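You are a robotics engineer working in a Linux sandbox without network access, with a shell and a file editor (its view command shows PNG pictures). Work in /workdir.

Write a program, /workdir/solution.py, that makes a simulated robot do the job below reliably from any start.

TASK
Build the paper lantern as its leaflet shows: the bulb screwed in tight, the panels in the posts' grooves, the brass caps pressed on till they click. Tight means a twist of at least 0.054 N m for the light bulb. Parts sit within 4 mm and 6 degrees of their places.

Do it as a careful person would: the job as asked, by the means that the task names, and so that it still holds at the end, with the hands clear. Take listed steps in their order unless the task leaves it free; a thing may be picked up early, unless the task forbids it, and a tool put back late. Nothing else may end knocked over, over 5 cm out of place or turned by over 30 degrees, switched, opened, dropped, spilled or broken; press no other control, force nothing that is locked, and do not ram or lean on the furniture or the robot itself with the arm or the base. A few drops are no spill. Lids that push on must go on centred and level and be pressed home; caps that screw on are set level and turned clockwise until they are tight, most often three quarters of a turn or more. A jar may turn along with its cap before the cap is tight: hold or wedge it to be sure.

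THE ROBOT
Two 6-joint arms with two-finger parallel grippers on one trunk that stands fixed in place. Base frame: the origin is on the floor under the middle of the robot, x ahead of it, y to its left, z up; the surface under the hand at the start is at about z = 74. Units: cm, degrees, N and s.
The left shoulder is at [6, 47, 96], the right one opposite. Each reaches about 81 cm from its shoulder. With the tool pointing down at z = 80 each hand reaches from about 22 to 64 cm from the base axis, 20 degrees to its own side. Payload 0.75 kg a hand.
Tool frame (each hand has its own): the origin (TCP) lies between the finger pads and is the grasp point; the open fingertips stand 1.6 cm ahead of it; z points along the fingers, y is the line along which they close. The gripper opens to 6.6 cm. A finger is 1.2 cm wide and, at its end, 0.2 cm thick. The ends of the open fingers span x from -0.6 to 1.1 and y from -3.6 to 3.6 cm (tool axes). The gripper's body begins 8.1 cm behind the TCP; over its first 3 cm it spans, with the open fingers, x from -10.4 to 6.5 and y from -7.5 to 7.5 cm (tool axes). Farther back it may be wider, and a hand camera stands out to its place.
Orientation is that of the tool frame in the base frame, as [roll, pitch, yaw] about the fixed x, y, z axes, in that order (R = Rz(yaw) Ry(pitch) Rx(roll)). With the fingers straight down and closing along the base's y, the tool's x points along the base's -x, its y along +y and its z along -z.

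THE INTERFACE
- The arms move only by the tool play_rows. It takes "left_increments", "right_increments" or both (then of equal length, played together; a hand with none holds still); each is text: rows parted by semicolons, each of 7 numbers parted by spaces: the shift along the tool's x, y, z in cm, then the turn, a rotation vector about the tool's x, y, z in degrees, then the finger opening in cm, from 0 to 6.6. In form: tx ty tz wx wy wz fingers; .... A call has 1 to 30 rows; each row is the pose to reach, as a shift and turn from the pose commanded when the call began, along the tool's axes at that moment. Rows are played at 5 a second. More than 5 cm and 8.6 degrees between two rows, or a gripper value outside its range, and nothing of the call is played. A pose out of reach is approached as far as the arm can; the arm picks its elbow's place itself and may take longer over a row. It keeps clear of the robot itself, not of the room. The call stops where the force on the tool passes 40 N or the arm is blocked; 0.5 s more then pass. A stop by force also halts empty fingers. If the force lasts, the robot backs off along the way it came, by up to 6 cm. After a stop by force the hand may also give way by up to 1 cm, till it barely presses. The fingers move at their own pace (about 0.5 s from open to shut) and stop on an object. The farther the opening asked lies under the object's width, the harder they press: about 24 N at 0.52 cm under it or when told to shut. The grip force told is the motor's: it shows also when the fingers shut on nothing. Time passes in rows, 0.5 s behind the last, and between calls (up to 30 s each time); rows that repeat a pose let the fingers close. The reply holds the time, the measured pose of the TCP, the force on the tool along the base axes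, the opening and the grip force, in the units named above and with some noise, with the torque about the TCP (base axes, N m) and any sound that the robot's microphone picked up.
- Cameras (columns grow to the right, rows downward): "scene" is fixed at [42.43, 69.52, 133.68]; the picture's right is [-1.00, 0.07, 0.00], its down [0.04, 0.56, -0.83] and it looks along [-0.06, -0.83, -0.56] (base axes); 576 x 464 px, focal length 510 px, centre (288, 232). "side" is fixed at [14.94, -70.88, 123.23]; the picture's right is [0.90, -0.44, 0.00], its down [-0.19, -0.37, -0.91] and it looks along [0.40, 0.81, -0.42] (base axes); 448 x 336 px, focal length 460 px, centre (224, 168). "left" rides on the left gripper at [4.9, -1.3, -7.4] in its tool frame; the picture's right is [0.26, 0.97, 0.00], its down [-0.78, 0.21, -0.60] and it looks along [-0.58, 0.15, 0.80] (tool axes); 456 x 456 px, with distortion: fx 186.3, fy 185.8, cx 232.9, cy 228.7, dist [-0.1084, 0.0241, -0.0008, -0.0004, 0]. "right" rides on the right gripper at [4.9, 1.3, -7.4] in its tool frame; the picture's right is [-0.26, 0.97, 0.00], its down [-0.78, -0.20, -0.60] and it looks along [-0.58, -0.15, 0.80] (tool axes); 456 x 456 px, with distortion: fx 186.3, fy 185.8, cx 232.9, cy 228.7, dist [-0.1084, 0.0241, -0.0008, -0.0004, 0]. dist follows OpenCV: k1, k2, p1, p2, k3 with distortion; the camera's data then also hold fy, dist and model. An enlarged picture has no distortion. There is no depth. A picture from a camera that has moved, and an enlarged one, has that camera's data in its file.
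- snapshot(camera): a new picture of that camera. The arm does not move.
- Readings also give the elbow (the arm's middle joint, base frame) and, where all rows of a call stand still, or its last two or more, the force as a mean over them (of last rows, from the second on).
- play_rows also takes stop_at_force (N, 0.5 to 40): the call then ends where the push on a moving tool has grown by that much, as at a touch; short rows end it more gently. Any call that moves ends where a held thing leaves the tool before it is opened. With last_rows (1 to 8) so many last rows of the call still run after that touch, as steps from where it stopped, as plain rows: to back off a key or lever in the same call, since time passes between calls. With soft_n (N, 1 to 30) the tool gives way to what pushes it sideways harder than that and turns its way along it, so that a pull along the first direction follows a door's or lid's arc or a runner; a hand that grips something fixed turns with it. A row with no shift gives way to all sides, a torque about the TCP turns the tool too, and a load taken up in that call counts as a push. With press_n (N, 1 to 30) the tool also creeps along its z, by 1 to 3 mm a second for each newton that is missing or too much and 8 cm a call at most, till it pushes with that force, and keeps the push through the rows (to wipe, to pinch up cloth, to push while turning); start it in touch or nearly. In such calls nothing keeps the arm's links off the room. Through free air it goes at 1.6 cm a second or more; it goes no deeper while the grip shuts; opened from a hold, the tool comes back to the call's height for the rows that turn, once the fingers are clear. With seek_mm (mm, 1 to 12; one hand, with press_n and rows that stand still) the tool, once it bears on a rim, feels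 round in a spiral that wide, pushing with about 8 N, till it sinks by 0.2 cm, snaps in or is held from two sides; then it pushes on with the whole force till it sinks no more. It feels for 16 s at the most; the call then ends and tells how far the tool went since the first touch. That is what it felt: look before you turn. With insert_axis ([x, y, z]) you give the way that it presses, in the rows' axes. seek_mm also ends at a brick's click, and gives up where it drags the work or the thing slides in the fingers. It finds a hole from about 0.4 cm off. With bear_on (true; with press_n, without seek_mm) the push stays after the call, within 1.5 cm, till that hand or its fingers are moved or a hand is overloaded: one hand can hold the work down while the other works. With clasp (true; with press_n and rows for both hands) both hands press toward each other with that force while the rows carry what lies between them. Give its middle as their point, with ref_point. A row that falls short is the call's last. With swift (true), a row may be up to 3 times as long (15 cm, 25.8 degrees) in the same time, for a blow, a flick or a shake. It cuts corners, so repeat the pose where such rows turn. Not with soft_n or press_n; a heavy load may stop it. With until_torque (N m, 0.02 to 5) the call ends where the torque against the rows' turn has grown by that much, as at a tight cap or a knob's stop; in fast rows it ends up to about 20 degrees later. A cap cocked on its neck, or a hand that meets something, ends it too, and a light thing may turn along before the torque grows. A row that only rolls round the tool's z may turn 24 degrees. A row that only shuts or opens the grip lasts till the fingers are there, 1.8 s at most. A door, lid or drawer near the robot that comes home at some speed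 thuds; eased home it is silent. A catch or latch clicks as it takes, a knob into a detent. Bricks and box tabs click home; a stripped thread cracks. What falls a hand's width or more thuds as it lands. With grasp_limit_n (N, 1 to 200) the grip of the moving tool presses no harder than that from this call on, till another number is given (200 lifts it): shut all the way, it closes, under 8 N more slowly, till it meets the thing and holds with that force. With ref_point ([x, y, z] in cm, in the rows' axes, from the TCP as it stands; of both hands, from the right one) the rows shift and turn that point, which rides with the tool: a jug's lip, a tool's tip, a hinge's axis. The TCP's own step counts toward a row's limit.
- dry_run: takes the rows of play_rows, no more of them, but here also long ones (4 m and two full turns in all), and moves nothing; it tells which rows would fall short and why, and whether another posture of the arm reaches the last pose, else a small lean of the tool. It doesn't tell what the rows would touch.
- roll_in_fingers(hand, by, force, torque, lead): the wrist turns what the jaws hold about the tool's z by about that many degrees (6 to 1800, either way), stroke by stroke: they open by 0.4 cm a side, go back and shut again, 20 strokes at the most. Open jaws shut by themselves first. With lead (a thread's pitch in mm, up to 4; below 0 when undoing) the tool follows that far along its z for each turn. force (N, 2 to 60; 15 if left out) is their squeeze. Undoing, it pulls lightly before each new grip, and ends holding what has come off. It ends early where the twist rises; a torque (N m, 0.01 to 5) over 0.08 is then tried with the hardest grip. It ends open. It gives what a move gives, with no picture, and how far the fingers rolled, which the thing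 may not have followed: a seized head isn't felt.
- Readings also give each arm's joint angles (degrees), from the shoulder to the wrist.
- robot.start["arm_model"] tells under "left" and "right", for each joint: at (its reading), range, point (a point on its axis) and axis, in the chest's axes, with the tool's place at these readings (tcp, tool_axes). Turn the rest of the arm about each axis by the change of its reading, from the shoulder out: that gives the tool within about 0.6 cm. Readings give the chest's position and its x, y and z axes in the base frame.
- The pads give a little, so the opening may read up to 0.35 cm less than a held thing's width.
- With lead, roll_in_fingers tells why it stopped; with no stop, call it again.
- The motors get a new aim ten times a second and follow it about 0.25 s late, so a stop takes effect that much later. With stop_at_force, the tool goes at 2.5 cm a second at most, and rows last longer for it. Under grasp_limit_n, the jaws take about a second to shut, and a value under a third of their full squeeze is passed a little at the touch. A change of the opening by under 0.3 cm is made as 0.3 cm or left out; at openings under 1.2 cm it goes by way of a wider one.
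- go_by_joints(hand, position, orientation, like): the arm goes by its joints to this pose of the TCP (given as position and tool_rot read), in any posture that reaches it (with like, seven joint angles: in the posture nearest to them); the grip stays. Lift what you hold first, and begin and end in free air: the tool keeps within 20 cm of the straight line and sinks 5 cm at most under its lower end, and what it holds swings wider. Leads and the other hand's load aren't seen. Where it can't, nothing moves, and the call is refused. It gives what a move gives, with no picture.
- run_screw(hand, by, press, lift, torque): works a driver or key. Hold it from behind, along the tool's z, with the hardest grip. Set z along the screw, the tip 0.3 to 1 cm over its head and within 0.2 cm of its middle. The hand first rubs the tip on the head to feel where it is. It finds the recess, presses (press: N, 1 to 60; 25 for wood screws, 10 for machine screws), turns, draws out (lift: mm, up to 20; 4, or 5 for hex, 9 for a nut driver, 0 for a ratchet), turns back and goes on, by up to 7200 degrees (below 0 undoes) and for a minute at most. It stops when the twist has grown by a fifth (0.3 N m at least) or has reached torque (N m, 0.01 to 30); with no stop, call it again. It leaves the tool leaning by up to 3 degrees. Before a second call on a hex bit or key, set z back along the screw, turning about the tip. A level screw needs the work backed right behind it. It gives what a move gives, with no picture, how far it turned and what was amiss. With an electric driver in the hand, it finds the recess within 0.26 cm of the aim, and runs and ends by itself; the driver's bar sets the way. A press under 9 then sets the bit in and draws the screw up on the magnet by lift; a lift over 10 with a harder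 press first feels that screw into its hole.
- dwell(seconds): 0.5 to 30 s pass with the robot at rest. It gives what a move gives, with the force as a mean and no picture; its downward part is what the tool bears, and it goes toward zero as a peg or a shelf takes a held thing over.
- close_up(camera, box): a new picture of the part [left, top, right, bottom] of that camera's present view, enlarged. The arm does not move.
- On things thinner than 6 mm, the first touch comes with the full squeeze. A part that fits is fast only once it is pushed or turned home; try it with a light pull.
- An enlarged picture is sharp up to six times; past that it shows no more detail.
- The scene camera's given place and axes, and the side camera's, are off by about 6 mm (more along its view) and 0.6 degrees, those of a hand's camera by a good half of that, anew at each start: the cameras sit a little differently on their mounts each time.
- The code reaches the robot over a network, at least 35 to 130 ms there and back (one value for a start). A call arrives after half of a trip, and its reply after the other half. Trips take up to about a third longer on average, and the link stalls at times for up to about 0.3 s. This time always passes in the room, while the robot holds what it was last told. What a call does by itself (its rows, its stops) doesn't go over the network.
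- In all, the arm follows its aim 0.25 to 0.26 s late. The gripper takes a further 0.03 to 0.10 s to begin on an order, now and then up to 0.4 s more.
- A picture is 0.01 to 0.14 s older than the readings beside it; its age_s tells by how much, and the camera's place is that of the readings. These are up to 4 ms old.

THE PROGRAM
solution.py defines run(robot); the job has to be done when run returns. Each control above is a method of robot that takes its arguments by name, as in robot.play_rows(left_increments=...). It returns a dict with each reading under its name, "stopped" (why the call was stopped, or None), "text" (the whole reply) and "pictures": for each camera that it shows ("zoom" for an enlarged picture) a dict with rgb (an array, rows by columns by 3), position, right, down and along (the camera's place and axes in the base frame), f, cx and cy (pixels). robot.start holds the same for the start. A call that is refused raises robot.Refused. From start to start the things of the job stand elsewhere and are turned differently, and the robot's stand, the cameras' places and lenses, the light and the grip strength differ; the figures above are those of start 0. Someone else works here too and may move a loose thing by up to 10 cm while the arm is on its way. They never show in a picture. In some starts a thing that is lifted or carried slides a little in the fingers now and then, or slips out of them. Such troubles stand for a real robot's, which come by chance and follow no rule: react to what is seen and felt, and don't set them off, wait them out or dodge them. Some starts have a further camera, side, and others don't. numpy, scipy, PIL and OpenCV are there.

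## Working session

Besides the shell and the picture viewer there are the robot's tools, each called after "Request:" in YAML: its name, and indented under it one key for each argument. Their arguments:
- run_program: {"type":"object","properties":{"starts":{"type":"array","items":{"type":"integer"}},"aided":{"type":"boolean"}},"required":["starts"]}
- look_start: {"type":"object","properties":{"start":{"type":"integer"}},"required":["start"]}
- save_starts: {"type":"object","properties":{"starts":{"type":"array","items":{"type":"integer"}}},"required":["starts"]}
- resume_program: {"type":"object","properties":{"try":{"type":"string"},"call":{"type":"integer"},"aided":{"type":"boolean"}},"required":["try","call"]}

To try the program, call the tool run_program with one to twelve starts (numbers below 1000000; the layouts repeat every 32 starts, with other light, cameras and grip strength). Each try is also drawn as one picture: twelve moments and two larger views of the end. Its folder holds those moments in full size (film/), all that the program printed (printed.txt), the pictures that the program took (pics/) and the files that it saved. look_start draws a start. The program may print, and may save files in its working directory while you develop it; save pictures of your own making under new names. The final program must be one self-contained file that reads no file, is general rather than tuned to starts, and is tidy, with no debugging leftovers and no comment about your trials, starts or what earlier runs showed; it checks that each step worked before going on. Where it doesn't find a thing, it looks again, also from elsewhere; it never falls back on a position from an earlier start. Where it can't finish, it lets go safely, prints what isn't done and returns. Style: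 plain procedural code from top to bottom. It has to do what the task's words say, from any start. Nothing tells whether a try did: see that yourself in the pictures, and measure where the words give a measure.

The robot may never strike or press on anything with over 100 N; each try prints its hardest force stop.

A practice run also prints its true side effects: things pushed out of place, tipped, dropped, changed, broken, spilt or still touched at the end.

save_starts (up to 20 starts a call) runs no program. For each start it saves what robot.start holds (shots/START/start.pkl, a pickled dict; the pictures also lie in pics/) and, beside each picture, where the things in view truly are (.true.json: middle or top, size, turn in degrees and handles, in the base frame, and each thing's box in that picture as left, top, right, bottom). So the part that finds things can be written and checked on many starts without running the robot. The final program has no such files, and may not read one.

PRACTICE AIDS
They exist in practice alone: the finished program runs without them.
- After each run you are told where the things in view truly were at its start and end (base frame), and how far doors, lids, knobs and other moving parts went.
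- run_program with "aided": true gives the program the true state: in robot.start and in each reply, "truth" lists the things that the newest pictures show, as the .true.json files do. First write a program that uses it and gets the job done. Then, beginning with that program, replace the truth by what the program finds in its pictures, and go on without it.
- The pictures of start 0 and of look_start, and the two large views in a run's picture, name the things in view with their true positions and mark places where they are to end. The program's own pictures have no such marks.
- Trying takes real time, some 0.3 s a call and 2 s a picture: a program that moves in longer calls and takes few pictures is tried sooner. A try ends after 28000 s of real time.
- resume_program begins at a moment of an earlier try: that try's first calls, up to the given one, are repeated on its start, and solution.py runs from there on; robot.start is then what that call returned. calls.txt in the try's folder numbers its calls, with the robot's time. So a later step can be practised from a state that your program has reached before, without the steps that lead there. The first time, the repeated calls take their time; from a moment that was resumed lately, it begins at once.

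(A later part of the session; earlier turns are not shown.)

```bash
cd /workdir && cat src/c_edges.py src/d_estimate.py
```

```text
# ---------------------------------------------------------------- matching a shape to the edges in a picture

BINS = 8
GAMMA = 2.0


def to_pixels(view, points):
    """Pixels of points that are given in the camera's axes."""
    flat = points[..., :2] / np.maximum(points[..., 2:], 0.5)
    if view["dist"] is not None:
        squared = np.minimum((flat ** 2).sum(-1, keepdims=True), 5.0)
        flat = flat * (1 + view["dist"][0] * squared + view["dist"][1] * squared ** 2)
    return flat * view["focal"] + view["centre"]


def inside_picture(view, points, border=3):
    pixels = to_pixels(view, points)
    return (points[..., 2] > 1.5) & ((pixels > border) & (pixels < view["size"] - 1 - border)).all(-1)


def find_edges(view):
    """Adds the picture's edge points, and for each direction the distance to the nearest of them."""
    light = (view["rgb"].astype(np.float32) + 6) ** GAMMA
    grey = light.mean(2)
    layers = [cv2.GaussianBlur(grey, (0, 0), 0.8),
              cv2.GaussianBlur(light[..., 0] - light[..., 1], (0, 0), 1.3) * 1.3,
              cv2.GaussianBlur(light[..., 1] - light[..., 2], (0, 0), 1.3) * 0.7]
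    gx = np.array([cv2.Scharr(layer, -1, 1, 0) / 32 for layer in layers])
    gy = np.array([cv2.Scharr(layer, -1, 0, 1) / 32 for layer in layers])
    xx, yy, xy = (gx * gx).sum(0), (gy * gy).sum(0), (gx * gy).sum(0)
    strength = np.sqrt((xx + yy + np.hypot(xx - yy, 2 * xy)) / 2)
    angle = np.arctan2(2 * xy, xx - yy) / 2
    rows, columns = np.indices(grey.shape, np.float32)
    ahead, behind = (cv2.remap(strength, columns + s * np.cos(angle), rows + s * np.sin(angle), cv2.INTER_LINEAR,
                               borderMode=cv2.BORDER_REPLICATE) for s in (1, -1))
    contrast = strength / (2 * GAMMA * cv2.GaussianBlur(grey, (0, 0), 1.2) ** (1 - 0.5 / GAMMA))
    around = cv2.dilate(contrast, np.ones((7, 7), np.uint8))
    floor = max(0.07, 2.6 * np.percentile(contrast[::3, ::3], 35))
    ridge = (strength >= ahead) & (strength > behind) & (contrast > floor) & (contrast > 0.25 * around)
    _, labels, stats, _ = cv2.connectedComponentsWithStats(ridge.astype(np.uint8))
    ridge &= stats[labels, cv2.CC_STAT_AREA] >= 7
    offset = ((ahead - behind)[ridge] / (2 * (2 * strength - ahead - behind)[ridge] + 1e-6))
    across = angle[ridge]
    view["edge points"] = np.c_[columns[ridge] + offset * np.cos(across), rows[ridge] + offset * np.sin(across)]
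    view["edge tree"] = cKDTree(np.c_[view["edge points"], 2.5 * np.cos(2 * across), 2.5 * np.sin(2 * across)])
    view["edge angle"] = across
    view["distance"] = np.array([
        cv2.distanceTransform((~(ridge & (np.abs(wrap(angle - k * np.pi / BINS, np.pi)) < 19 * DEG))).astype(np.uint8),
                              cv2.DIST_L2, 3) for k in range(BINS)])


def turned_lines(profile, eye):
    """The outline of a body of revolution about z, as seen from the eye."""
    step = np.diff(profile, axis=0)
    normal = unit(np.c_[step[:, 1], -step[:, 0]])
    reach, bearing = np.hypot(eye[0], eye[1]) + 1e-9, heading(eye)
    level = normal[:, 0] * profile[:-1, 0] - normal[:, 1] * (eye[2] - profile[:-1, 1])
    cosine = level / np.where(np.abs(normal[:, 0]) < 1e-6, 1e-9, normal[:, 0] * reach)
    lines, seen = [], []
    for side in (1, -1):
        angle = bearing + side * np.arccos(np.clip(cosine, -1, 1))
        ends = [np.c_[p[:, 0] * np.cos(angle), p[:, 0] * np.sin(angle), p[:, 1]] for p in (profile[:-1], profile[1:])]
        lines.append(np.stack(ends, 1))
        seen.append(np.abs(cosine) < 1)
    angles = np.arange(25) * np.pi / 12
    middle = angles[:-1] + np.pi / 24
    facing = normal[:, :1] * reach * np.cos(middle - bearing) > level[:, None]
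    for k in range(1, len(profile) - 1):
        radius = profile[k, 0] * 1.005
        rim = np.c_[radius * np.cos(angles), radius * np.sin(angles), np.full(25, profile[k, 1])]
        lines.append(np.stack([rim[:-1], rim[1:]], 1))
        convex = normal[k - 1, 0] * normal[k, 1] > normal[k - 1, 1] * normal[k, 0]
        crease = normal[k - 1] @ normal[k] < 0.5
        seen.append(convex & ((facing[k - 1] != facing[k]) | (crease & facing[k])))
    return np.concatenate(lines), np.concatenate(seen)


def shape_lines(shape, eye):
    """All lines of a shape, and which of them face the eye."""
    lines = shape["lines"]
    sight = unit(eye - lines[:, 0])
    seen = np.maximum((sight * lines[:, 2]).sum(1), (sight * lines[:, 3]).sum(1)) > 0.04
    if shape["profile"] is None:
        return lines[:, :2], seen
    more, more_seen = turned_lines(shape["profile"], eye)
    return np.concatenate([lines[:, :2], more]), np.r_[seen, more_seen]


def blocked(points, eye, boxes):
    """Which points lie behind or in one of the boxes (low and high corners), seen from the eye."""
    if len(boxes) == 0 or len(points) == 0:
        return np.zeros(len(points), bool)
    ray = eye - points
    ray = np.where(np.abs(ray) < 1e-9, 1e-9, ray)[:, None]
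    low, high = (boxes[:, 0] - points[:, None]) / ray, (boxes[:, 1] - points[:, None]) / ray
    enter, leave = np.minimum(low, high).max(2), np.maximum(low, high).min(2)
    return ((enter < leave) & (leave > 0) & (enter < 1)).any(1)


def edge_samples(view, shape, pose, screens):
    """Points on the lines of a shape (its pose in the camera's axes) that should show in the picture.

    Screens are the things that may stand in front: each a pose in the shape's axes and its boxes.
    """
    eye = inverse(pose)[:3, 3]
    lines, seen = shape_lines(shape, eye)
    index = np.flatnonzero(seen)
    ends = to_pixels(view, apply(pose, lines[index]))
    length = np.linalg.norm(ends[:, 1] - ends[:, 0], axis=1)
    counts = np.clip(np.round(length / 4), length > 1.2, 400).astype(int)
    line = np.repeat(index, counts)
    part = (np.arange(len(line)) - np.repeat(np.cumsum(counts) - counts, counts) + 0.5) / np.repeat(counts, counts)
    points = lines[line, 0] + part[:, None] * (lines[line, 1] - lines[line, 0])
    keep = inside_picture(view, apply(pose, points))
    points, line = points[keep], line[keep]
    keep = ~blocked(points, eye, shape["solid"] + np.array([[0.06], [-0.06]]))
    if shape["profile"] is not None:
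        radius, height = shape["profile"].T
        probes = points[:, None] + unit(eye - points)[:, None] * np.geomspace(0.15, 12, 24)[:, None]
        limit = np.interp(probes[..., 2], height, radius, left=0, right=0)
        keep &= ~(np.hypot(probes[..., 0], probes[..., 1]) < limit - 0.05).any(1)
    for screen, boxes in screens:
        back = inverse(screen)
        keep &= ~blocked(apply(back, points), apply(back, eye), boxes)
    points, line = points[keep], line[keep]
    return points, unit(lines[line, 1] - lines[line, 0]), line


def sample_motion(view, pose, points, tangents):
    """The samples' pixels, the direction across their lines, and how the pixels move with a twist of the shape."""
    seen = apply(pose, points)
    pixels = to_pixels(view, seen)
    slope = np.stack([to_pixels(view, seen + 1e-3 * pose[:3, k]) - pixels for k in range(3)], 2) * 1e3
    along = unit((slope @ tangents[:, :, None])[..., 0])
    motion = np.concatenate([slope, np.cross(points[:, None], slope)], 2)
    return pixels, np.c_[-along[:, 1], along[:, 0]], motion


def edge_gaps(view, pixels, normals, places):
    """For each row of places (the samples' pixels under one guess), the distances to edges that run the same way."""
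    bins = np.round(np.arctan2(normals[:, 1], normals[:, 0]) * BINS / np.pi).astype(int) % BINS
    width, height = view["size"]
    columns, rows = (places[..., 0] + 0.5).astype(np.int32), (places[..., 1] + 0.5).astype(np.int32)
    outside = (columns < 0) | (columns >= width) | (rows < 0) | (rows >= height)
    index = (bins * height + np.clip(rows, 0, height - 1)) * width + np.clip(columns, 0, width - 1)
    return np.where(outside, 50, view["distance"].ravel()[index])


def search_twists(view, pixels, normals, motion, spread, count=4):
    """The few twists, within the spread (a covariance), that lay the samples best on the edges."""
    rng = np.random.default_rng(0)
    pick = np.linspace(0, len(pixels) - 1, min(len(pixels), 140)).astype(int)
    pixels, normals, motion = pixels[pick], normals[pick], motion[pick]
    root = np.linalg.cholesky(spread)
    _, sizes, modes = np.linalg.svd((normals[:, None] @ motion)[:, 0] @ root, full_matrices=False)
    sizes = sizes / np.sqrt(len(pick)) + 1e-6
    basis = root @ modes.T
    moves = (motion @ basis).reshape(-1, 6).T.astype(np.float32)
    scale = 1.5
    while np.prod(np.maximum(1, 3.5 * sizes / scale)) > 3000:
        scale *= 1.15
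    guesses = rng.normal(size=(3000, 6)) * np.where(sizes > 0.4 * scale, 1.3, 0.3)
    guesses[0] = 0
    while True:
        places = pixels + (guesses.astype(np.float32) @ moves).reshape(len(guesses), -1, 2)
        gaps = np.minimum(edge_gaps(view, pixels, normals, places) / (1.5 * scale), 1)
        order = np.argsort(gaps.mean(1) + 0.005 * (guesses ** 2).sum(1))[:600]
        best = []
        while len(order) and len(best) < (count if scale < 1.6 else 30):
            best.append(guesses[order[0]])
            order = order[np.linalg.norm((guesses[order] - best[-1]) * sizes, axis=1) > max(scale, 2.0)]
        if scale < 1.6:
            return [basis @ guess for guess in best]
        noise = rng.normal(size=(len(best), 1500 // len(best), 6)) * np.minimum(0.6, 0.45 * scale / sizes)
        noise[:, 0] = 0
        guesses = (np.array(best)[:, None] + noise).reshape(-1, 6)
        scale = max(1.5, scale * 0.62)


def pixels_per_cm(view, pose, points):
    return view["focal"][0] / np.median(apply(pose, points)[:, 2])


def sample_variance(view, pose, samples):
    """The samples of one line share most of their error, so many of them tell little more than a few."""
    points, _, line = samples
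    bias = 0.25 ** 2 + (0.012 * pixels_per_cm(view, pose, points)) ** 2
    return 0.5 ** 2 + bias * np.maximum(np.bincount(line)[line], 6) / 2


def settle_on_edges(view, pose, twist, samples, spread):
    """Refines a twist of the pose. Gives it with the edges' information about it and each sample's misfit."""
    points, tangents, _ = samples
    weight_of_prior, variance = np.linalg.inv(spread), sample_variance(view, pose, samples)
    for gate in np.array([4.0, 3.0, 2.2, 1.8, 1.6, 1.6]) * max(1, pixels_per_cm(view, pose, points) / 50):
        pixels, normals, motion = sample_motion(view, pose @ from_twist(twist), points, tangents)
        across = np.arctan2(normals[:, 1], normals[:, 0])
        match = view["edge tree"].query(np.c_[pixels, 2.5 * np.cos(2 * across), 2.5 * np.sin(2 * across)])[1]
        gap = view["edge points"][match] - pixels
        misfit = (gap * normals).sum(1)
        alike = (np.abs(wrap(view["edge angle"][match] - across, np.pi)) < 28 * DEG) & (np.hypot(*gap.T) < gate + 1)
        agree = alike * np.maximum(1 - (misfit / gate) ** 2, 0) ** 2
        rows = (normals[:, None] @ motion)[:, 0]
        weights = agree / variance
        information = rows.T @ (rows * weights[:, None])
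        twist = twist + np.linalg.solve(information + weight_of_prior,
                                        rows.T @ (weights * misfit) - weight_of_prior @ twist)
    return twist, information, agree, match


def match_shape(view, shape, pose, spread, screens=()):
    """Finds a shape near its expected pose in the camera's axes. Gives None where too little of it is in view."""
    if "distance" not in view:
        find_edges(view)
    samples = edge_samples(view, shape, pose, screens)
    if len(samples[0]) < 16 or len(view["edge points"]) < 16:
        return None
    fits = []
    for twist in search_twists(view, *sample_motion(view, pose, *samples[:2]), spread):
        twist, _, agree, _ = settle_on_edges(view, pose, twist, samples, spread)
        fits.append((agree.mean() - 0.005 * twist @ np.linalg.solve(spread, twist), twist))
    twist = max(fits, key=lambda fit: fit[0])[1]
    back = inverse(from_twist(twist))
    samples = edge_samples(view, shape, pose @ from_twist(twist), [(back @ s, boxes) for s, boxes in screens])
    if len(samples[0]) < 16:
        return None
    twist, information, agree, match = settle_on_edges(view, pose, twist, samples, spread)
    return {"twist": twist, "information": information, "quality": agree.mean(), "count": len(agree),
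            "surprise": twist @ np.linalg.solve(spread, twist), "samples": samples, "agree": agree, "match": match}


# ---------------------------------------------------------------- where things are: one Kalman filter for all
# Each frame (a shoulder, a camera, a part) has a pose on its parent and six places in the covariance.
# A hand's frame follows from its joints: their readings, a fixed offset and a small passing slack.

SLACK = 0.1 * DEG
JOINT_OFFSETS = DEG * np.array([1.2, 1.0, 0.8, 3.5, 1.5, 1.5])
PICTURE_DOUBT = np.diag([0.008 ** 2] * 3 + [(0.04 * DEG) ** 2] * 3)


def doubt(shifts, turns_deg, axes=np.eye(4)):
    """A covariance of a twist, from standard deviations along and about the given axes."""
    sizes = np.r_[np.ones(3) * shifts, np.ones(3) * turns_deg * DEG]
    return adjoint(axes) @ np.diag(sizes ** 2) @ adjoint(axes).T


def slot(cell, name):
    first = 6 * cell["slots"].setdefault(name, len(cell["slots"]))
    return slice(first, first + 6)


def set_doubt(cell, name, covariance):
    place = slot(cell, name)
    cell["doubt"][place, :] = cell["doubt"][:, place] = 0
    cell["doubt"][place, place] = covariance


def loosen(cell, name, covariance):
    cell["doubt"][slot(cell, name), slot(cell, name)] += covariance


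def set_frame(cell, name, pose, covariance, parent=None):
    cell["poses"][name], cell["parents"][name] = pose, parent
    cell["lost"].pop(name, None)
    set_doubt(cell, name, covariance)


def turn_frame(cell, name, angle):
    """Gives a frame new axes, turned about its z."""
    place, carry = slot(cell, name), adjoint(turn_z(-angle))
    cell["poses"][name] = cell["poses"][name] @ turn_z(angle)
    cell["doubt"][place, :] = carry @ cell["doubt"][place, :]
    cell["doubt"][:, place] = cell["doubt"][:, place] @ carry.T


def lose(cell, name):
    """Forgets where a part is, all but the spot to begin the search at."""
    cell["lost"][name] = np.r_[pose_of(cell, name)[:2, 3], TABLE]
    del cell["poses"][name], cell["parents"][name]


def copy_of(cell):
    """A cell that can be changed without changing this one."""
    return dict(cell, doubt=cell["doubt"].copy(), arms={hand: dict(cell["arms"][hand]) for hand in HANDS},
                **{key: dict(cell[key]) for key in ("poses", "parents", "slots", "angles", "lost", "unread")})


def parts(cell, *kinds):
    return [name for name in cell["poses"] if kind_of(name) in (kinds or SHAPES)]


def joints(cell, hand):
    return cell["arms"][hand]["read"] + cell["angles"][hand + " offsets"] + cell["angles"][hand + " slack"]


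def shoulder(cell, hand):
    return cell["poses"][hand + " shoulder"]


def pose_of(cell, name):
    if name is None:
        return np.eye(4)
    if name in HANDS:
        return forward(shoulder(cell, name), joints(cell, name))
    return pose_of(cell, cell["parents"][name]) @ cell["poses"][name]


def sensitivity(cell, name):
    """How the frame moves, as a twist in the base frame, with each entry of the filter."""
    if name is None:
        return np.zeros((6, len(cell["doubt"])))
    if name in HANDS:
        result = sensitivity(cell, name + " shoulder")
        twists = joint_twists(link_poses(shoulder(cell, name), joints(cell, name)))
        result[:, slot(cell, name + " offsets")] = result[:, slot(cell, name + " slack")] = twists
        return result
    result = sensitivity(cell, cell["parents"][name])
    result[:, slot(cell, name)] += adjoint(pose_of(cell, name))
    return result


def relation(cell, seen_from, name):
    """The pose of one frame in the axes of another, and its sensitivity as a twist in its own axes."""
    pose = pose_of(cell, name)
    rows = adjoint(inverse(pose)) @ (sensitivity(cell, name) - sensitivity(cell, seen_from))
    return inverse(pose_of(cell, seen_from)) @ pose, rows


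def point_doubt(cell, seen_from, name, points):
    """The largest standard deviation of any of the points on one frame against another frame."""
    rows = relation(cell, seen_from, name)[1]
    spread = rows @ cell["doubt"] @ rows.T
    levers = [adjoint(shift(*-np.array(point, float)))[:3] for point in points]
    return np.sqrt(max(np.linalg.eigvalsh(lever @ spread @ lever.T)[-1] for lever in levers))


def absorb(cell, rows, spread, information, twist=np.zeros(6)):
    """Takes in what was learned about a relation: its likeliest twist, and the information gained on it."""
    gain = cell["doubt"] @ rows.T @ np.linalg.inv(spread)
    cell["doubt"] -= gain @ (spread - np.linalg.inv(np.linalg.inv(spread) + information)) @ gain.T
    step = gain @ twist
    cell["doubt"] = (cell["doubt"] + cell["doubt"].T) / 2 + np.diag((0.04 * step) ** 2)
    if twist.any():
        for name in cell["poses"]:
            cell["poses"][name] = cell["poses"][name] @ from_twist(step[slot(cell, name)])
        for name in cell["angles"]:
            cell["angles"][name] = cell["angles"][name] + step[slot(cell, name)]


def set_reading(cell, hand, read):
    """New joint readings. The farther a joint has turned, the less is known of its slack."""
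    arm, place = cell["arms"][hand], slot(cell, hand + " slack")
    kept = np.exp(-np.abs(read - arm["read"]) / (15 * DEG))
    arm["read"] = read
    cell["angles"][hand + " slack"] = cell["angles"][hand + " slack"] * kept
    cell["doubt"][place, :] *= kept[:, None]
    cell["doubt"][:, place] *= kept
    loosen(cell, hand + " slack", np.diag((1 - kept ** 2) * SLACK ** 2))


def read_pose(reply, hand):
    roll, pitch, yaw = np.array(reply[hand + "_tool_rot"]) * DEG
    return shift(*reply[hand + "_position"]) @ turn_z(yaw) @ turn_y(pitch) @ turn_x(roll)


def note(cell, reply):
    """Takes the readings from a reply of the robot."""
    for hand in HANDS:
        set_reading(cell, hand, posture(SHOULDER[hand], read_pose(reply, hand)))
        cell["arms"][hand].update(width=reply[hand + "_width"], force=np.array(reply[hand + "_force"]))
    cell["snaps"] += any(word in line for line in reply["text"].splitlines() if line.startswith("heard")
                         for word in ("snap", "click"))
    return reply


def given_pose(picture):
    pose = shift(*picture["position"])
    left, _, right = np.linalg.svd(np.c_[picture["right"], picture["down"], picture["along"]])
    pose[:3, :3] = left @ right
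    return pose


def make_view(camera, picture):
    return {"camera": camera, "rgb": picture["rgb"], "dist": picture.get("dist"),
            "focal": np.array([picture["f"], picture.get("fy", picture["f"])]),
            "centre": np.array([picture["cx"], picture["cy"]]) - 0.5, "size": np.array(picture["rgb"].shape[1::-1])}


def start_cell(robot):
    cell = {"robot": robot, "doubt": np.zeros((216, 216)), "slots": {}, "poses": {}, "parents": {}, "angles": {},
            "arms": {}, "lenses": {}, "scenery": [], "ceiling": [], "reserved": [], "lost": {},
            "unread": {}, "tried": [], "taken from": {}, "fitted": {}, "snaps": 0, "random": np.random.default_rng(1)}
    for hand in HANDS:
        read = posture(SHOULDER[hand], read_pose(robot.start, hand))
        cell["arms"][hand] = {"read": read, "aim": read, "opening": 6.6, "holds": None, "lift": 0}
        set_frame(cell, hand + " shoulder", SHOULDER[hand], doubt(0.45, 0.6))
        for name, sizes in ((" offsets", JOINT_OFFSETS), (" slack", np.full(6, SLACK))):
            cell["angles"][hand + name] = np.zeros(6)
            set_doubt(cell, hand + name, np.diag(sizes ** 2))
    for name, picture in robot.start["pictures"].items():
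        camera = name + " camera"
        cell["lenses"][camera] = make_view(camera, picture)
        if name in HANDS:
            mount = inverse(read_pose(robot.start, name)) @ given_pose(picture)
            set_frame(cell, camera, mount, doubt((0.35, 0.35, 0.6), 0.35), name)
        else:
            set_frame(cell, camera, given_pose(picture), doubt((0.6, 0.6, 1.3), 0.6))
    note(cell, robot.start)
    return cell
```

```bash
cd /workdir && cat src/f_looking.py src/g_finding.py
```

```text
# ---------------------------------------------------------------- measuring parts in pictures

LEAST_QUALITY = 0.42


def screens(cell, camera, name):
    """The bodies that may hide a part from a camera."""
    bodies = [(pose_of(cell, other), shape_of(other)["boxes"]) for other in parts(cell) if other != name]
    for hand in HANDS:
        links = link_poses(shoulder(cell, hand), joints(cell, hand))
        if camera == hand + " camera":
            bodies += finger_bodies(links[6], cell["arms"][hand]["width"], np.arange(0, 9.1, 0.75))
        else:
            bodies += arm_bodies(hand, links, cell["arms"][hand]["width"])
    return bodies + GROUND + cell["scenery"][:2]


def sighting(cell, camera, name):
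    """A part's pose before a camera, its sensitivity and covariance, and the screens in the part's axes."""
    pose, rows = relation(cell, camera, name)
    back = inverse(pose_of(cell, name))
    return (pose, rows, rows @ cell["doubt"] @ rows.T + PICTURE_DOUBT,
            [(back @ body, boxes) for body, boxes in screens(cell, camera, name)])


def measure(cell, view, name, leeway=None):
    """Improves all estimates by a part's edges in a picture. Gives the match's quality, None if it is hidden.

    Where the match is poor, the part may have moved within the leeway (a covariance).
    """
    pose, rows, spread, hiding = sighting(cell, view["camera"], name)
    shape = PLAIN_POST if name in cell["unread"] else shape_of(name)
    fit = match_shape(view, shape, pose, spread, hiding)
    if fit is None:
        return None
    if fit["quality"] < 0.55 and leeway is not None:
        wider = match_shape(view, shape, pose, spread + leeway, hiding)
        if wider and wider["count"] > 60 and wider["quality"] > max(0.5, fit["quality"] + 0.15):
            loosen(cell, name, leeway)
            fit, spread = wider, spread + leeway
    if fit["quality"] < LEAST_QUALITY or fit["surprise"] > 35:
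        return 0.0
    absorb(cell, rows, spread, fit["information"], fit["twist"])
    return fit["quality"]


def slide_doubt(cell, name, shifts, turns_deg):
    """How a held part may move between the pads."""
    return doubt((shifts, 0.03, shifts), (1.2, turns_deg, 1.2), inverse(cell["poses"][name]))


def resting_doubt(name, pose, shifts, turn_deg):
    """How a part may move on the table."""
    middle = shift(*corners_of_shape(shape_of(name), pose).mean(0))
    return doubt((shifts, shifts, 0.02), (0.1, 0.1, turn_deg), inverse(pose) @ middle) + doubt(0.03, 2) * (kind_of(name) in LYING)


def leeway_of(cell, name):
    """How a part may have moved unnoticed."""
    if cell["parents"][name] in HANDS:
        return slide_doubt(cell, name, 0.7, 8)
    if cell["parents"][name] is None:
        return resting_doubt(name, pose_of(cell, name), 0.7, 7)
    return doubt(0.1, 2)


def zoom_box(cell, camera, points):
    """The box of a camera's picture that shows the points, or as many of them as it can."""
    lens = cell["lenses"][camera]
    pixels = np.clip(to_pixels(lens, apply(inverse(pose_of(cell, camera)), points)), 0, lens["size"])
    low, high = pixels.min(0), pixels.max(0)
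    half = lens["size"] / 2 * np.clip(((high - low) / lens["size"]).max(), 1 / 6, 1)
    middle = np.clip((low + high) / 2, half, lens["size"] - half)
    return np.round(np.r_[middle - half, middle + half]).astype(int)


def round_about(points, radius):
    return (np.reshape(points, (-1, 1, 3)) + radius * np.r_[np.eye(3), -np.eye(3)]).reshape(-1, 3)


def corners_of_shape(shape, pose):
    return apply(pose, list(itertools.product(*zip(shape["boxes"].min((0, 1)), shape["boxes"].max((0, 1))))))


def corners_of(cell, name):
    return corners_of_shape(shape_of(name), pose_of(cell, name))


def take_view(cell, camera, points):
    """An enlarged picture of the place where these points are."""
    reply = cell["robot"].close_up(camera=camera.split()[0], box=zoom_box(cell, camera, points).tolist())
    return make_view(camera, reply["pictures"]["zoom"])


def look(cell, camera, names, points):
    """Measures the parts in one picture of the points. Gives each part's quality."""
    view = take_view(cell, camera, points)
    return {name: measure(cell, view, name, leeway_of(cell, name)) for name in names}


# ---------------------------------------------------------------- choosing where to look from

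def imagine_view(cell, camera, points):
    lens, box = cell["lenses"][camera], zoom_box(cell, camera, points)
    scale = lens["size"][0] / (box[2] - box[0])
    return dict(lens, focal=lens["focal"] * scale, centre=(lens["centre"] - box[:2]) * scale)


def imagine_look(cell, camera, names, points):
    """Lessens the doubts as a picture would. Gives the number of edge samples of each part."""
    view, counts = imagine_view(cell, camera, points), []
    for name in names:
        pose, rows, spread, hiding = sighting(cell, camera, name)
        samples = edge_samples(view, shape_of(name), pose, hiding)
        counts.append(len(samples[0]))
        if counts[-1] >= 30:
            _, normals, motion = sample_motion(view, pose, *samples[:2])
            slopes = (normals[:, None] @ motion)[:, 0]
            absorb(cell, rows, spread, 0.4 * slopes.T @ (slopes / sample_variance(view, pose, samples)[:, None]))
    return counts


def viewpoints(cell, hand, point, distances, margin, keep_off=(), count=40):
    """Postures, well clear of everything, in which the hand's camera has a point in sight."""
    rng, n = cell["random"], 2500
    mount, base = cell["poses"][hand + " camera"], shoulder(cell, hand)
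    azimuth = heading(point - base[:3, 3]) + rng.normal(0, 50 * DEG, n)
    tools = (tool_turn(azimuth, rng.uniform(-25, 60, n) * DEG) @ turn_x(rng.normal(0, 20 * DEG, n))
             @ turn_z(rng.normal(0, 25 * DEG, n)))
    sight = unit(np.c_[rng.uniform(-0.5, 0.5, n), rng.uniform(-0.55, 0.25, n), np.ones(n)])
    target = apply(mount, sight * rng.uniform(*distances, (n, 1)))
    tools[:, :3, 3] = point - (tools[:, :3, :3] @ target[:, :, None])[..., 0]
    qs = posture(base, tools)
    qs = qs[joint_room(qs) > 3 * DEG][:10 * count]
    if len(qs) == 0:
        return qs
    fixed = room(cell, more=other_arm(cell, hand) + list(keep_off))
    return qs[gaps(arm_at(cell, hand, qs), fixed, margin + 0.1) > margin][:count]


def imagine_at(cell, hand, q):
    trial = copy_of(cell)
    set_reading(trial, hand, q - joints(cell, hand) + cell["arms"][hand]["read"])
    return trial


def joint_travel(cell, hand, q):
    return np.linalg.norm((q - joints(cell, hand)) * JOINT_REACH, axis=-1)


def calibrate(cell, hand, rounds=8):
    """Looks at the known parts from very different postures, till the hand's true pose follows from its joints."""
    camera = hand + " camera"
    for done in range(rounds):
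        target = apply(pose_of(cell, "base"), (0, 0, 3))
        qs = viewpoints(cell, hand, target, (20, 42), 5.5 if done < 3 else 4, count=120)
        gains = []
        for q in qs:
            trial = imagine_at(cell, hand, q)
            spread = sighting(trial, camera, "base")[2]
            shown = imagine_look(trial, camera, ["base"], corners_of(cell, "base"))[0]
            gains.append(np.linalg.slogdet(spread)[1] - np.linalg.slogdet(sighting(trial, camera, "base")[2])[1]
                         - 20 * (shown < 400) - joint_travel(cell, hand, q) / (6 if done < 2 else 60))
        if len(qs) and travel(cell, hand, qs[np.argmax(gains)], hold=1):
            border = 1 + 2 * point_doubt(cell, camera, "base", [(0, 0, 0)])
            look(cell, camera, ["base"], round_about(corners_of(cell, "base"), border))


def sharpen(cell, name, against, points, tolerance, names, helper=None, keep_off=(), rounds=4):
    """Looks at the named parts till some points of one are known well against another frame.

    The helper is a hand that may go elsewhere to look. Gives each part's best quality, None if it was hidden.
    """
    qualities, used = dict.fromkeys(names), set()
    for done in range(rounds):
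        before = point_doubt(cell, against, name, points)
        if done and before < tolerance:
            break
        shown = round_about(np.concatenate([corners_of(cell, part) for part in names]), 0.6)
        options = [(camera, None) for camera in cell["lenses"] if camera not in used]
        if helper:
            middle = apply(pose_of(cell, name), points).mean(0)
            options += [(helper + " camera", q) for q in viewpoints(cell, helper, middle, (14, 34), 3, keep_off, 20)]
        worth = []
        for camera, q in options:
            trial = copy_of(cell) if q is None else imagine_at(cell, helper, q)
            imagine_look(trial, camera, names, shown)
            effort = 0 if q is None else 0.15 + joint_travel(cell, helper, q) / 400
            worth.append(np.log(before / max(point_doubt(trial, against, name, points), 0.8 * tolerance)) - effort)
        if not options or (done and max(worth) < 0.05):
            break
        camera, q = options[np.argmax(worth)]
        if q is None or travel(cell, helper, q, hold=1):
            used.add(camera)
            for part, quality in look(cell, camera, names, shown).items():
                qualities[part] = quality if qualities[part] is None else max(qualities[part], quality or 0)
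    return qualities


# ---------------------------------------------------------------- finding the parts: by colour, then by edges

KIT = ["base", "bulb", "frame"] + [f"{kind} {k}" for kind in ("post", "panel", "cap") for k in (1, 2, 3, 4)]
DARK, ORANGE, BRASS, PALE, WHITE, BARE = range(6)
SLOTS = {**{f"post {k + 1}": shift(0, y, 0) for k, y in enumerate((-7.8, -2.6, 2.6, 7.8))},
         **{f"panel {k + 1}": flat_pose(x, 4.5, np.pi / 2, 0.4) for k, x in enumerate((12, 16, 20, 24))}}
LYING = {"cap": shift(-1.35, 0, 0.85) @ turn_y(90 * DEG), "bulb": shift(-3.6, 0, 0.8) @ turn_y(79 * DEG)}


def grid_points(xs, ys, zs):
    return np.stack(combinations(xs, ys, zs), 1).astype(float)


def rim_points(x, y, z):
    points = grid_points(np.linspace(-x, x, 5), np.linspace(-y, y, 5), [z])
    return points[(np.abs(points[:, 0]) == x) | (np.abs(points[:, 1]) == y)]


def all_round(count, period=2 * np.pi):
    return np.arange(count) * period / count


def colour_pattern(kind):
    """How a part may rest on the table, and probes (points, colour, weight) that tell it by its colours.

    The first probe's first point shows its colour however the part is turned.
    """
    if kind == "base":
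        return turn_z(all_round(9, np.pi / 2)), [
            (grid_points([0, -0.8, 0.8], [0, -0.8, 0.8], [4]), PALE, 0.4), (rim_points(6.4, 6.4, 1.6), DARK, 0.7),
            (rim_points(8.8, 8.8, 1.2), DARK, -0.4)]
    if kind == "frame":
        return turn_z(all_round(18, np.pi)), [
            (grid_points([0, -2.5, 2.5], [0], [4]), DARK, 0.3), (rim_points(5.9, 5.9, 0.6), DARK, 0.8),
            (rim_points(7.8, 7.8, 0.5), DARK, -0.4), (grid_points([-2, 2], [-2.4, 0, 2.4], [0]), DARK, -0.25)]
    if kind == "racks":
        slots = [12, 16, 20, 24]
        return turn_z(np.arange(-6, 7, 2) * DEG), [
            (grid_points([0], [2.6, -2.6, 7.8, -7.8], [12, 3.5, 6, 9, 15]), ORANGE, 0.7),
            (grid_points([-2.4, 0, 2.4], [-10.4, -5.2, 0, 5.2, 10.4], [6, 14]), ORANGE, -0.3),
            (np.r_[grid_points(slots, [2.2, 4.5, 6.8], [13.5]), grid_points(slots, [-0.1, 9.1], [4, 8, 12])], ORANGE, 0.6),
            (grid_points([10, 18, 26], [-1.8, 10.8], [6, 15]), ORANGE, -0.2)]
    if kind == "bulb":
        return turn_z(all_round(24)) @ LYING[kind], [
            (np.r_[grid_points([0], [0], [3.6, 2.3, 6.6]), grid_points([0], [-1.1, 1.1], [3.6, 5.6])], WHITE, 1.0),
            (np.r_[grid_points([0], [-2.7, 2.7], [2, 5.5]), grid_points([0], [0], [-1, 8.8])], WHITE, -0.6),
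            (grid_points([0], [-1.3, 1.3], [0.4]), WHITE, -0.2)]
    return np.r_[turn_z(all_round(24)) @ LYING[kind], [np.eye(4)]], [
        (np.r_[grid_points([0], [0], [1.35, 0.4, 2.3]), grid_points([0], [-0.55, 0.55], [0.25, 1, 1.85])], BRASS, 1.1),
        (np.r_[grid_points([0], [-1.5, 1.5], [0.3, 1.3, 2.3]), grid_points([0], [0], [-0.9, 3.5])], BRASS, -0.6)]


def colour_layers(rgb):
    """Redness, yellowness and brightness, which shade changes little."""
    logs = np.log(cv2.GaussianBlur(rgb, (0, 0), 0.7).astype(np.float32) + 10)
    return np.array([logs[..., 0] - logs[..., 1], logs[..., 1] - logs[..., 2], logs.mean(2)])


def colour_maps(view):
    """For each colour of the kit, how much each pixel has it. They are judged against the wood of the table."""
    layers = colour_layers(view["rgb"])
    wood = (np.abs(layers[0] - 0.15) < 0.09) & (np.abs(layers[1] - 0.25) < 0.11) & (layers[2] > 4)
    table = np.median(layers[:, wood], axis=1) if wood.mean() > 0.03 else np.array([0.15, 0.25, 4.8])
    red, yellow, bright = layers - table[:, None, None]

    def over(value, softness):
        return np.clip(0.5 + value / softness, 0, 1)

    pale = over(-0.045 - red, 0.05) * over(-0.04 - yellow, 0.07)
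    return np.array([
        over(1.1 * red - yellow - 0.1, 0.06) * over(red + 0.125, 0.04) * over(0.07 - yellow, 0.1) * over(0.3 - bright, 0.4),
        over(red - 0.11, 0.07) * over(1.5 * red + 0.08 - yellow, 0.1) * over(yellow, 0.1),
        over(yellow - 1.5 * red - 0.15, 0.12) * over(yellow - 0.14, 0.1),
        pale * over(bright + 0.45, 0.3), pale * over(bright - 0.12, 0.25),
        over(0.07 - np.abs(red), 0.03) * over(0.11 - np.abs(yellow), 0.04)])


def colour_at(cell, view, colour, points):
    """How much of a colour the picture shows at points of the room; nothing where they lie outside it."""
    if "colours" not in view:
        view["colours"] = colour_maps(view)
    seen = apply(inverse(pose_of(cell, view["camera"])), points)
    pixels = np.clip(to_pixels(view, seen) + 0.5, 0, view["size"] - 1).astype(int)
    return view["colours"][colour, pixels[..., 1], pixels[..., 0]] * inside_picture(view, seen, 0)


def colour_guesses(cell, view, kind, places):
    """Poses of a part at the places on the table, with how well each suits the picture's colours; best first."""
    rests, probes = colour_pattern(kind)
    places = places[colour_at(cell, view, probes[0][1], places + apply(rests[0], probes[0][0][0])) > 0.3]
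    scores = np.array([sum(weight * colour_at(cell, view, colour, places[:, None] + apply(rest, points)).mean(1)
                           for points, colour, weight in probes) for rest in rests])
    rest, place = np.unravel_index(np.argsort(-scores.ravel())[:4000], scores.shape)
    return shift(*places[place].T) @ rests[rest], scores[rest, place], places[place]


def enter_part(cell, camera, name, pose):
    """Enters a part where a camera shows it, the racks with what stands in them. Gives the names to be measured."""
    middle = corners_of_shape(shape_of(name), pose).mean(0)
    axes = inverse(pose) @ shift(*middle)
    set_frame(cell, name, pose, doubt((8, 8, 0.02), (0.1, 0.1, 40), axes) + doubt(0.03, 2) * (kind_of(name) in LYING))
    rows = relation(cell, camera, name)[1]
    near = doubt((0.45, 0.45, 50), (200, 200, 2 if name == "racks" else 8), axes)
    absorb(cell, rows, rows @ cell["doubt"] @ rows.T + PICTURE_DOUBT, np.linalg.inv(near))
    if name != "racks":
        return [name]
    for member, place in SLOTS.items():
        set_frame(cell, member, place, standing_doubt(member), name)
    cell["unread"] = {post: np.zeros(2) for post in parts(cell, "post")}
    return list(SLOTS)


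def standing_doubt(name):
    """How a part may stand in its slot of a rack."""
    return doubt((0.15, 0.08, 0.03), (2, 0.15, 0.7)) if kind_of(name) == "panel" else doubt((0.08, 0.08, 0.03), (0.5, 0.5, 2))


def examine(cell, camera, name, guess, spot):
    """Takes a close picture of a guess, and enters the part if its edges are there."""
    corners = corners_of_shape(shape_of(name), guess)
    view = take_view(cell, camera, round_about(np.r_[corners, corners + 15 * Z * (name == "racks")], 1.8))
    places = grid_points(*[np.arange(-2, 2.1, 0.2) + value for value in spot[:2]], [TABLE])
    poses, scores, _ = colour_guesses(cell, view, kind_of(name), places)
    poses, best, best_quality = poses[scores > max(0.3, scores.max(initial=0) - 0.35)], None, 0.5
    for _ in range(1 if name == "racks" else 7):
        if len(poses) == 0:
            break
        trial = copy_of(cell)
        qualities = [measure(trial, view, member) or 0 for member in enter_part(trial, camera, name, poses[0])]
        quality = np.median(qualities)
        if quality > best_quality:
            best, best_quality = trial, quality
        poses = poses[np.trace(poses[:, :3, :3] @ poses[0, :3, :3].T, axis1=1, axis2=2) < 1 + 2 * np.cos(25 * DEG)]
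    if best:
        cell.update(best)
    return best is not None


def free_places(cell, places, radius, without=()):
    """Which places on the table have no known thing within a radius."""
    poses, halves = box_list(GROUND[1:] + cell["scenery"] + loose_bodies(cell, without))
    local = ((places[:, None, None] + 1.2 * Z - poses[:, None, :3, 3]) @ poses[:, :3, :3])[:, :, 0]
    return np.linalg.norm(np.maximum(np.abs(local) - halves, 0), axis=2).min(1) > radius


def search_view(cell, camera, missing, places):
    """Looks for the missing parts in one camera's picture of these places. Gives those that are still missing."""
    view = take_view(cell, camera, places)
    missing = list(missing)
    for kind in dict.fromkeys(kind_of(name) for name in missing):
        poses, scores, spots = colour_guesses(cell, view, kind, places[free_places(cell, places, 0.5, missing)])
        left, misses = scores > 0.42, 0
        while left.any() and misses < 2 and kind in map(kind_of, missing):
            best, name = np.argmax(left), next(name for name in missing if kind_of(name) == kind)
            if examine(cell, camera, name, poses[best], spots[best]):
                missing.remove(name)
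                set_scenery(cell)
            else:
                misses += 1
            left &= np.linalg.norm(spots - spots[best], axis=1) > (1.9 if kind == "cap" else 5)
    return missing


def in_sight(cell, camera, points):
    """Which points a camera sees, and not from too far."""
    pose = pose_of(cell, camera)
    seen = apply(inverse(pose), points)
    lens = cell["lenses"][camera]
    sighted = inside_picture(lens, seen, 20) & (np.linalg.norm(seen, axis=1) < lens["focal"][0] / 3.6)
    for body, boxes in screens(cell, camera, None):
        sighted &= ~blocked(apply(inverse(body), points), apply(inverse(body), pose[:3, 3]), boxes)
    return sighted


def bench(cell):
    """The places on the table where a part of the kit may be."""
    if "racks" in cell["poses"]:
        return apply(pose_of(cell, "racks"), grid_points(np.arange(-11, 34, 0.5), np.arange(-46, 28, 0.5), [0]))
    return grid_points(np.arange(23, 72, 0.5), np.arange(-62, 48, 0.5), [TABLE])


def find_parts(cell, missing, hands=HANDS, near=None, rounds=10):
    """Searches the table, or its part near a point, for parts. Gives those that were not found."""
    places = bench(cell)
    places = places if near is None else places[np.linalg.norm(places - near, axis=1) < 16]
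    samples = places[::37][free_places(cell, places[::37], 1, missing)] + Z
    unseen = np.ones(len(samples))
    cameras = [camera for camera in cell["lenses"] if camera.split()[0] not in HANDS]
    cameras = cameras if near is None else [hands[0] + " camera"] + cameras
    for turn in range(len(cameras) + rounds):
        if not missing:
            break
        if turn < len(cameras):
            camera = cameras[turn]
        else:
            target = samples[cell["random"].choice(len(samples), p=unseen / unseen.sum())]
            options = [(hand, q) for hand in hands for q in viewpoints(cell, hand, target, (28, 48), 4, count=20)]
            if not options:
                continue
            hand, q = max(options, key=lambda option: unseen @ in_sight(
                imagine_at(cell, *option), option[0] + " camera", samples))
            if not travel(cell, hand, q, hold=1):
                continue
            camera = hand + " camera"
        sighted = in_sight(cell, camera, samples)
        if sighted.any():
            unseen[sighted] *= 0.15 if turn >= len(cameras) else 0.5
            missing = search_view(cell, camera, missing, places[cKDTree(samples[sighted]).query(places)[0] < 6])
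    return missing


def set_scenery(cell):
    """Keeps the arms off what is no part of the job: the leaflets behind the kit and the other kits beside it."""
    if "racks" not in cell["poses"]:
        cell["scenery"], cell["ceiling"] = [], [(np.eye(4), np.array([((22, -90, 70), (90, 90, 93)),
                                                                       ((66, -90, 70), (90, 90, 108))], float))]
        return
    rack = pose_of(cell, "racks")
    leaning = np.array([((0, -50, 0), (12, 70, 34))], float)
    cell["scenery"] = [(rack @ shift(33.7, 0, 0) @ turn_y(28 * DEG), leaning),
                       (rack @ shift(28, -120, 0) @ turn_y(28 * DEG), leaning),
                       (rack, np.array([((-1, -110, 0), (20, -43.2, 8.6)), ((-2, -110, 0), (20.7, -42.7, 1.7)),
                                        ((-9, -110, 0), (-1, -53, 5)), ((-1.8, -36.6, 0), (2.7, -32.5, 2)),
                                        ((2.5, 15.2, 0), (26, 38, 5.5)), ((-9, 32, 0), (34, 90, 12))], float))]
    cell["ceiling"] = []


# ---------------------------------------------------------------- which way the posts' grooves face
# Of two opposite sides of a post, just one is grooved. So each side that is seen tells about one axis.

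def lips_in_view(cell, view, name):
    """For each side of a post, the pixels where a groove's lips would show, and the directions across them."""
    pose, _, _, hiding = sighting(cell, view["camera"], name)
    sides = []
    for turn in turn_z(all_round(4)):
        side = pose @ turn
        points, tangents, _ = edge_samples(view, GROOVE_LIPS, side, [(turn.T @ body, boxes) for body, boxes in hiding])
        eye = inverse(side)[:3, 3]
        width = 0.6 * np.cos(heading(eye)) * view["focal"][0] / np.linalg.norm(eye - 9 * Z)
        keep = np.full(len(points), width > 3.5 and abs(heading(eye)) < 60 * DEG)
        sides.append(sample_motion(view, side, points[keep], tangents[keep])[:2])
    return sides


def note_grooves(cell, view, name):
    """Adds a picture's evidence on a post's grooves; with enough of it, turns the post's axes to face them."""
    signs = cell["unread"][name].copy()
    for k, (pixels, normals) in enumerate(lips_in_view(cell, view, name)):
        if len(pixels):
            shown = (edge_gaps(view, pixels, normals, pixels) < 1.6).mean()
            signs[k % 2] += np.clip((shown - 0.35) / 0.25, -1, 1) * min(len(pixels) / 50, 1) * (1 if k < 2 else -1)
    cell["unread"][name] = signs
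    if np.abs(signs).min() > 0.7:
        turn_frame(cell, name, heading(np.sign(signs)) - np.pi / 4)
        del cell["unread"][name]


def read_grooves(cell):
    for _ in range(8):
        posts = list(cell["unread"])
        if not posts:
            return
        shown = round_about(np.concatenate([corners_of(cell, post) for post in posts]), 0.5)
        options = [(hand, q) for hand in HANDS for q in viewpoints(cell, hand, shown.mean(0), (16, 36), 3, count=25)]
        worth = []
        for hand, q in options:
            trial = imagine_at(cell, hand, q)
            view = imagine_view(trial, hand + " camera", shown)
            worth.append(sum(min(len(pixels) / 60, 1) * (abs(cell["unread"][post][k % 2]) < 0.7) for post in posts
                             for k, (pixels, _) in enumerate(lips_in_view(trial, view, post))) - joint_travel(cell, hand, q) / 200)
        hand, q = options[np.argmax(worth)] if options else (None, None)
        if hand and travel(cell, hand, q, hold=1):
            view = take_view(cell, hand + " camera", shown)
            for post in [post for post in posts if measure(cell, view, post, leeway_of(cell, post))]:
                note_grooves(cell, view, post)
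    insist(not cell["unread"], "the grooves of the posts are not seen")
```

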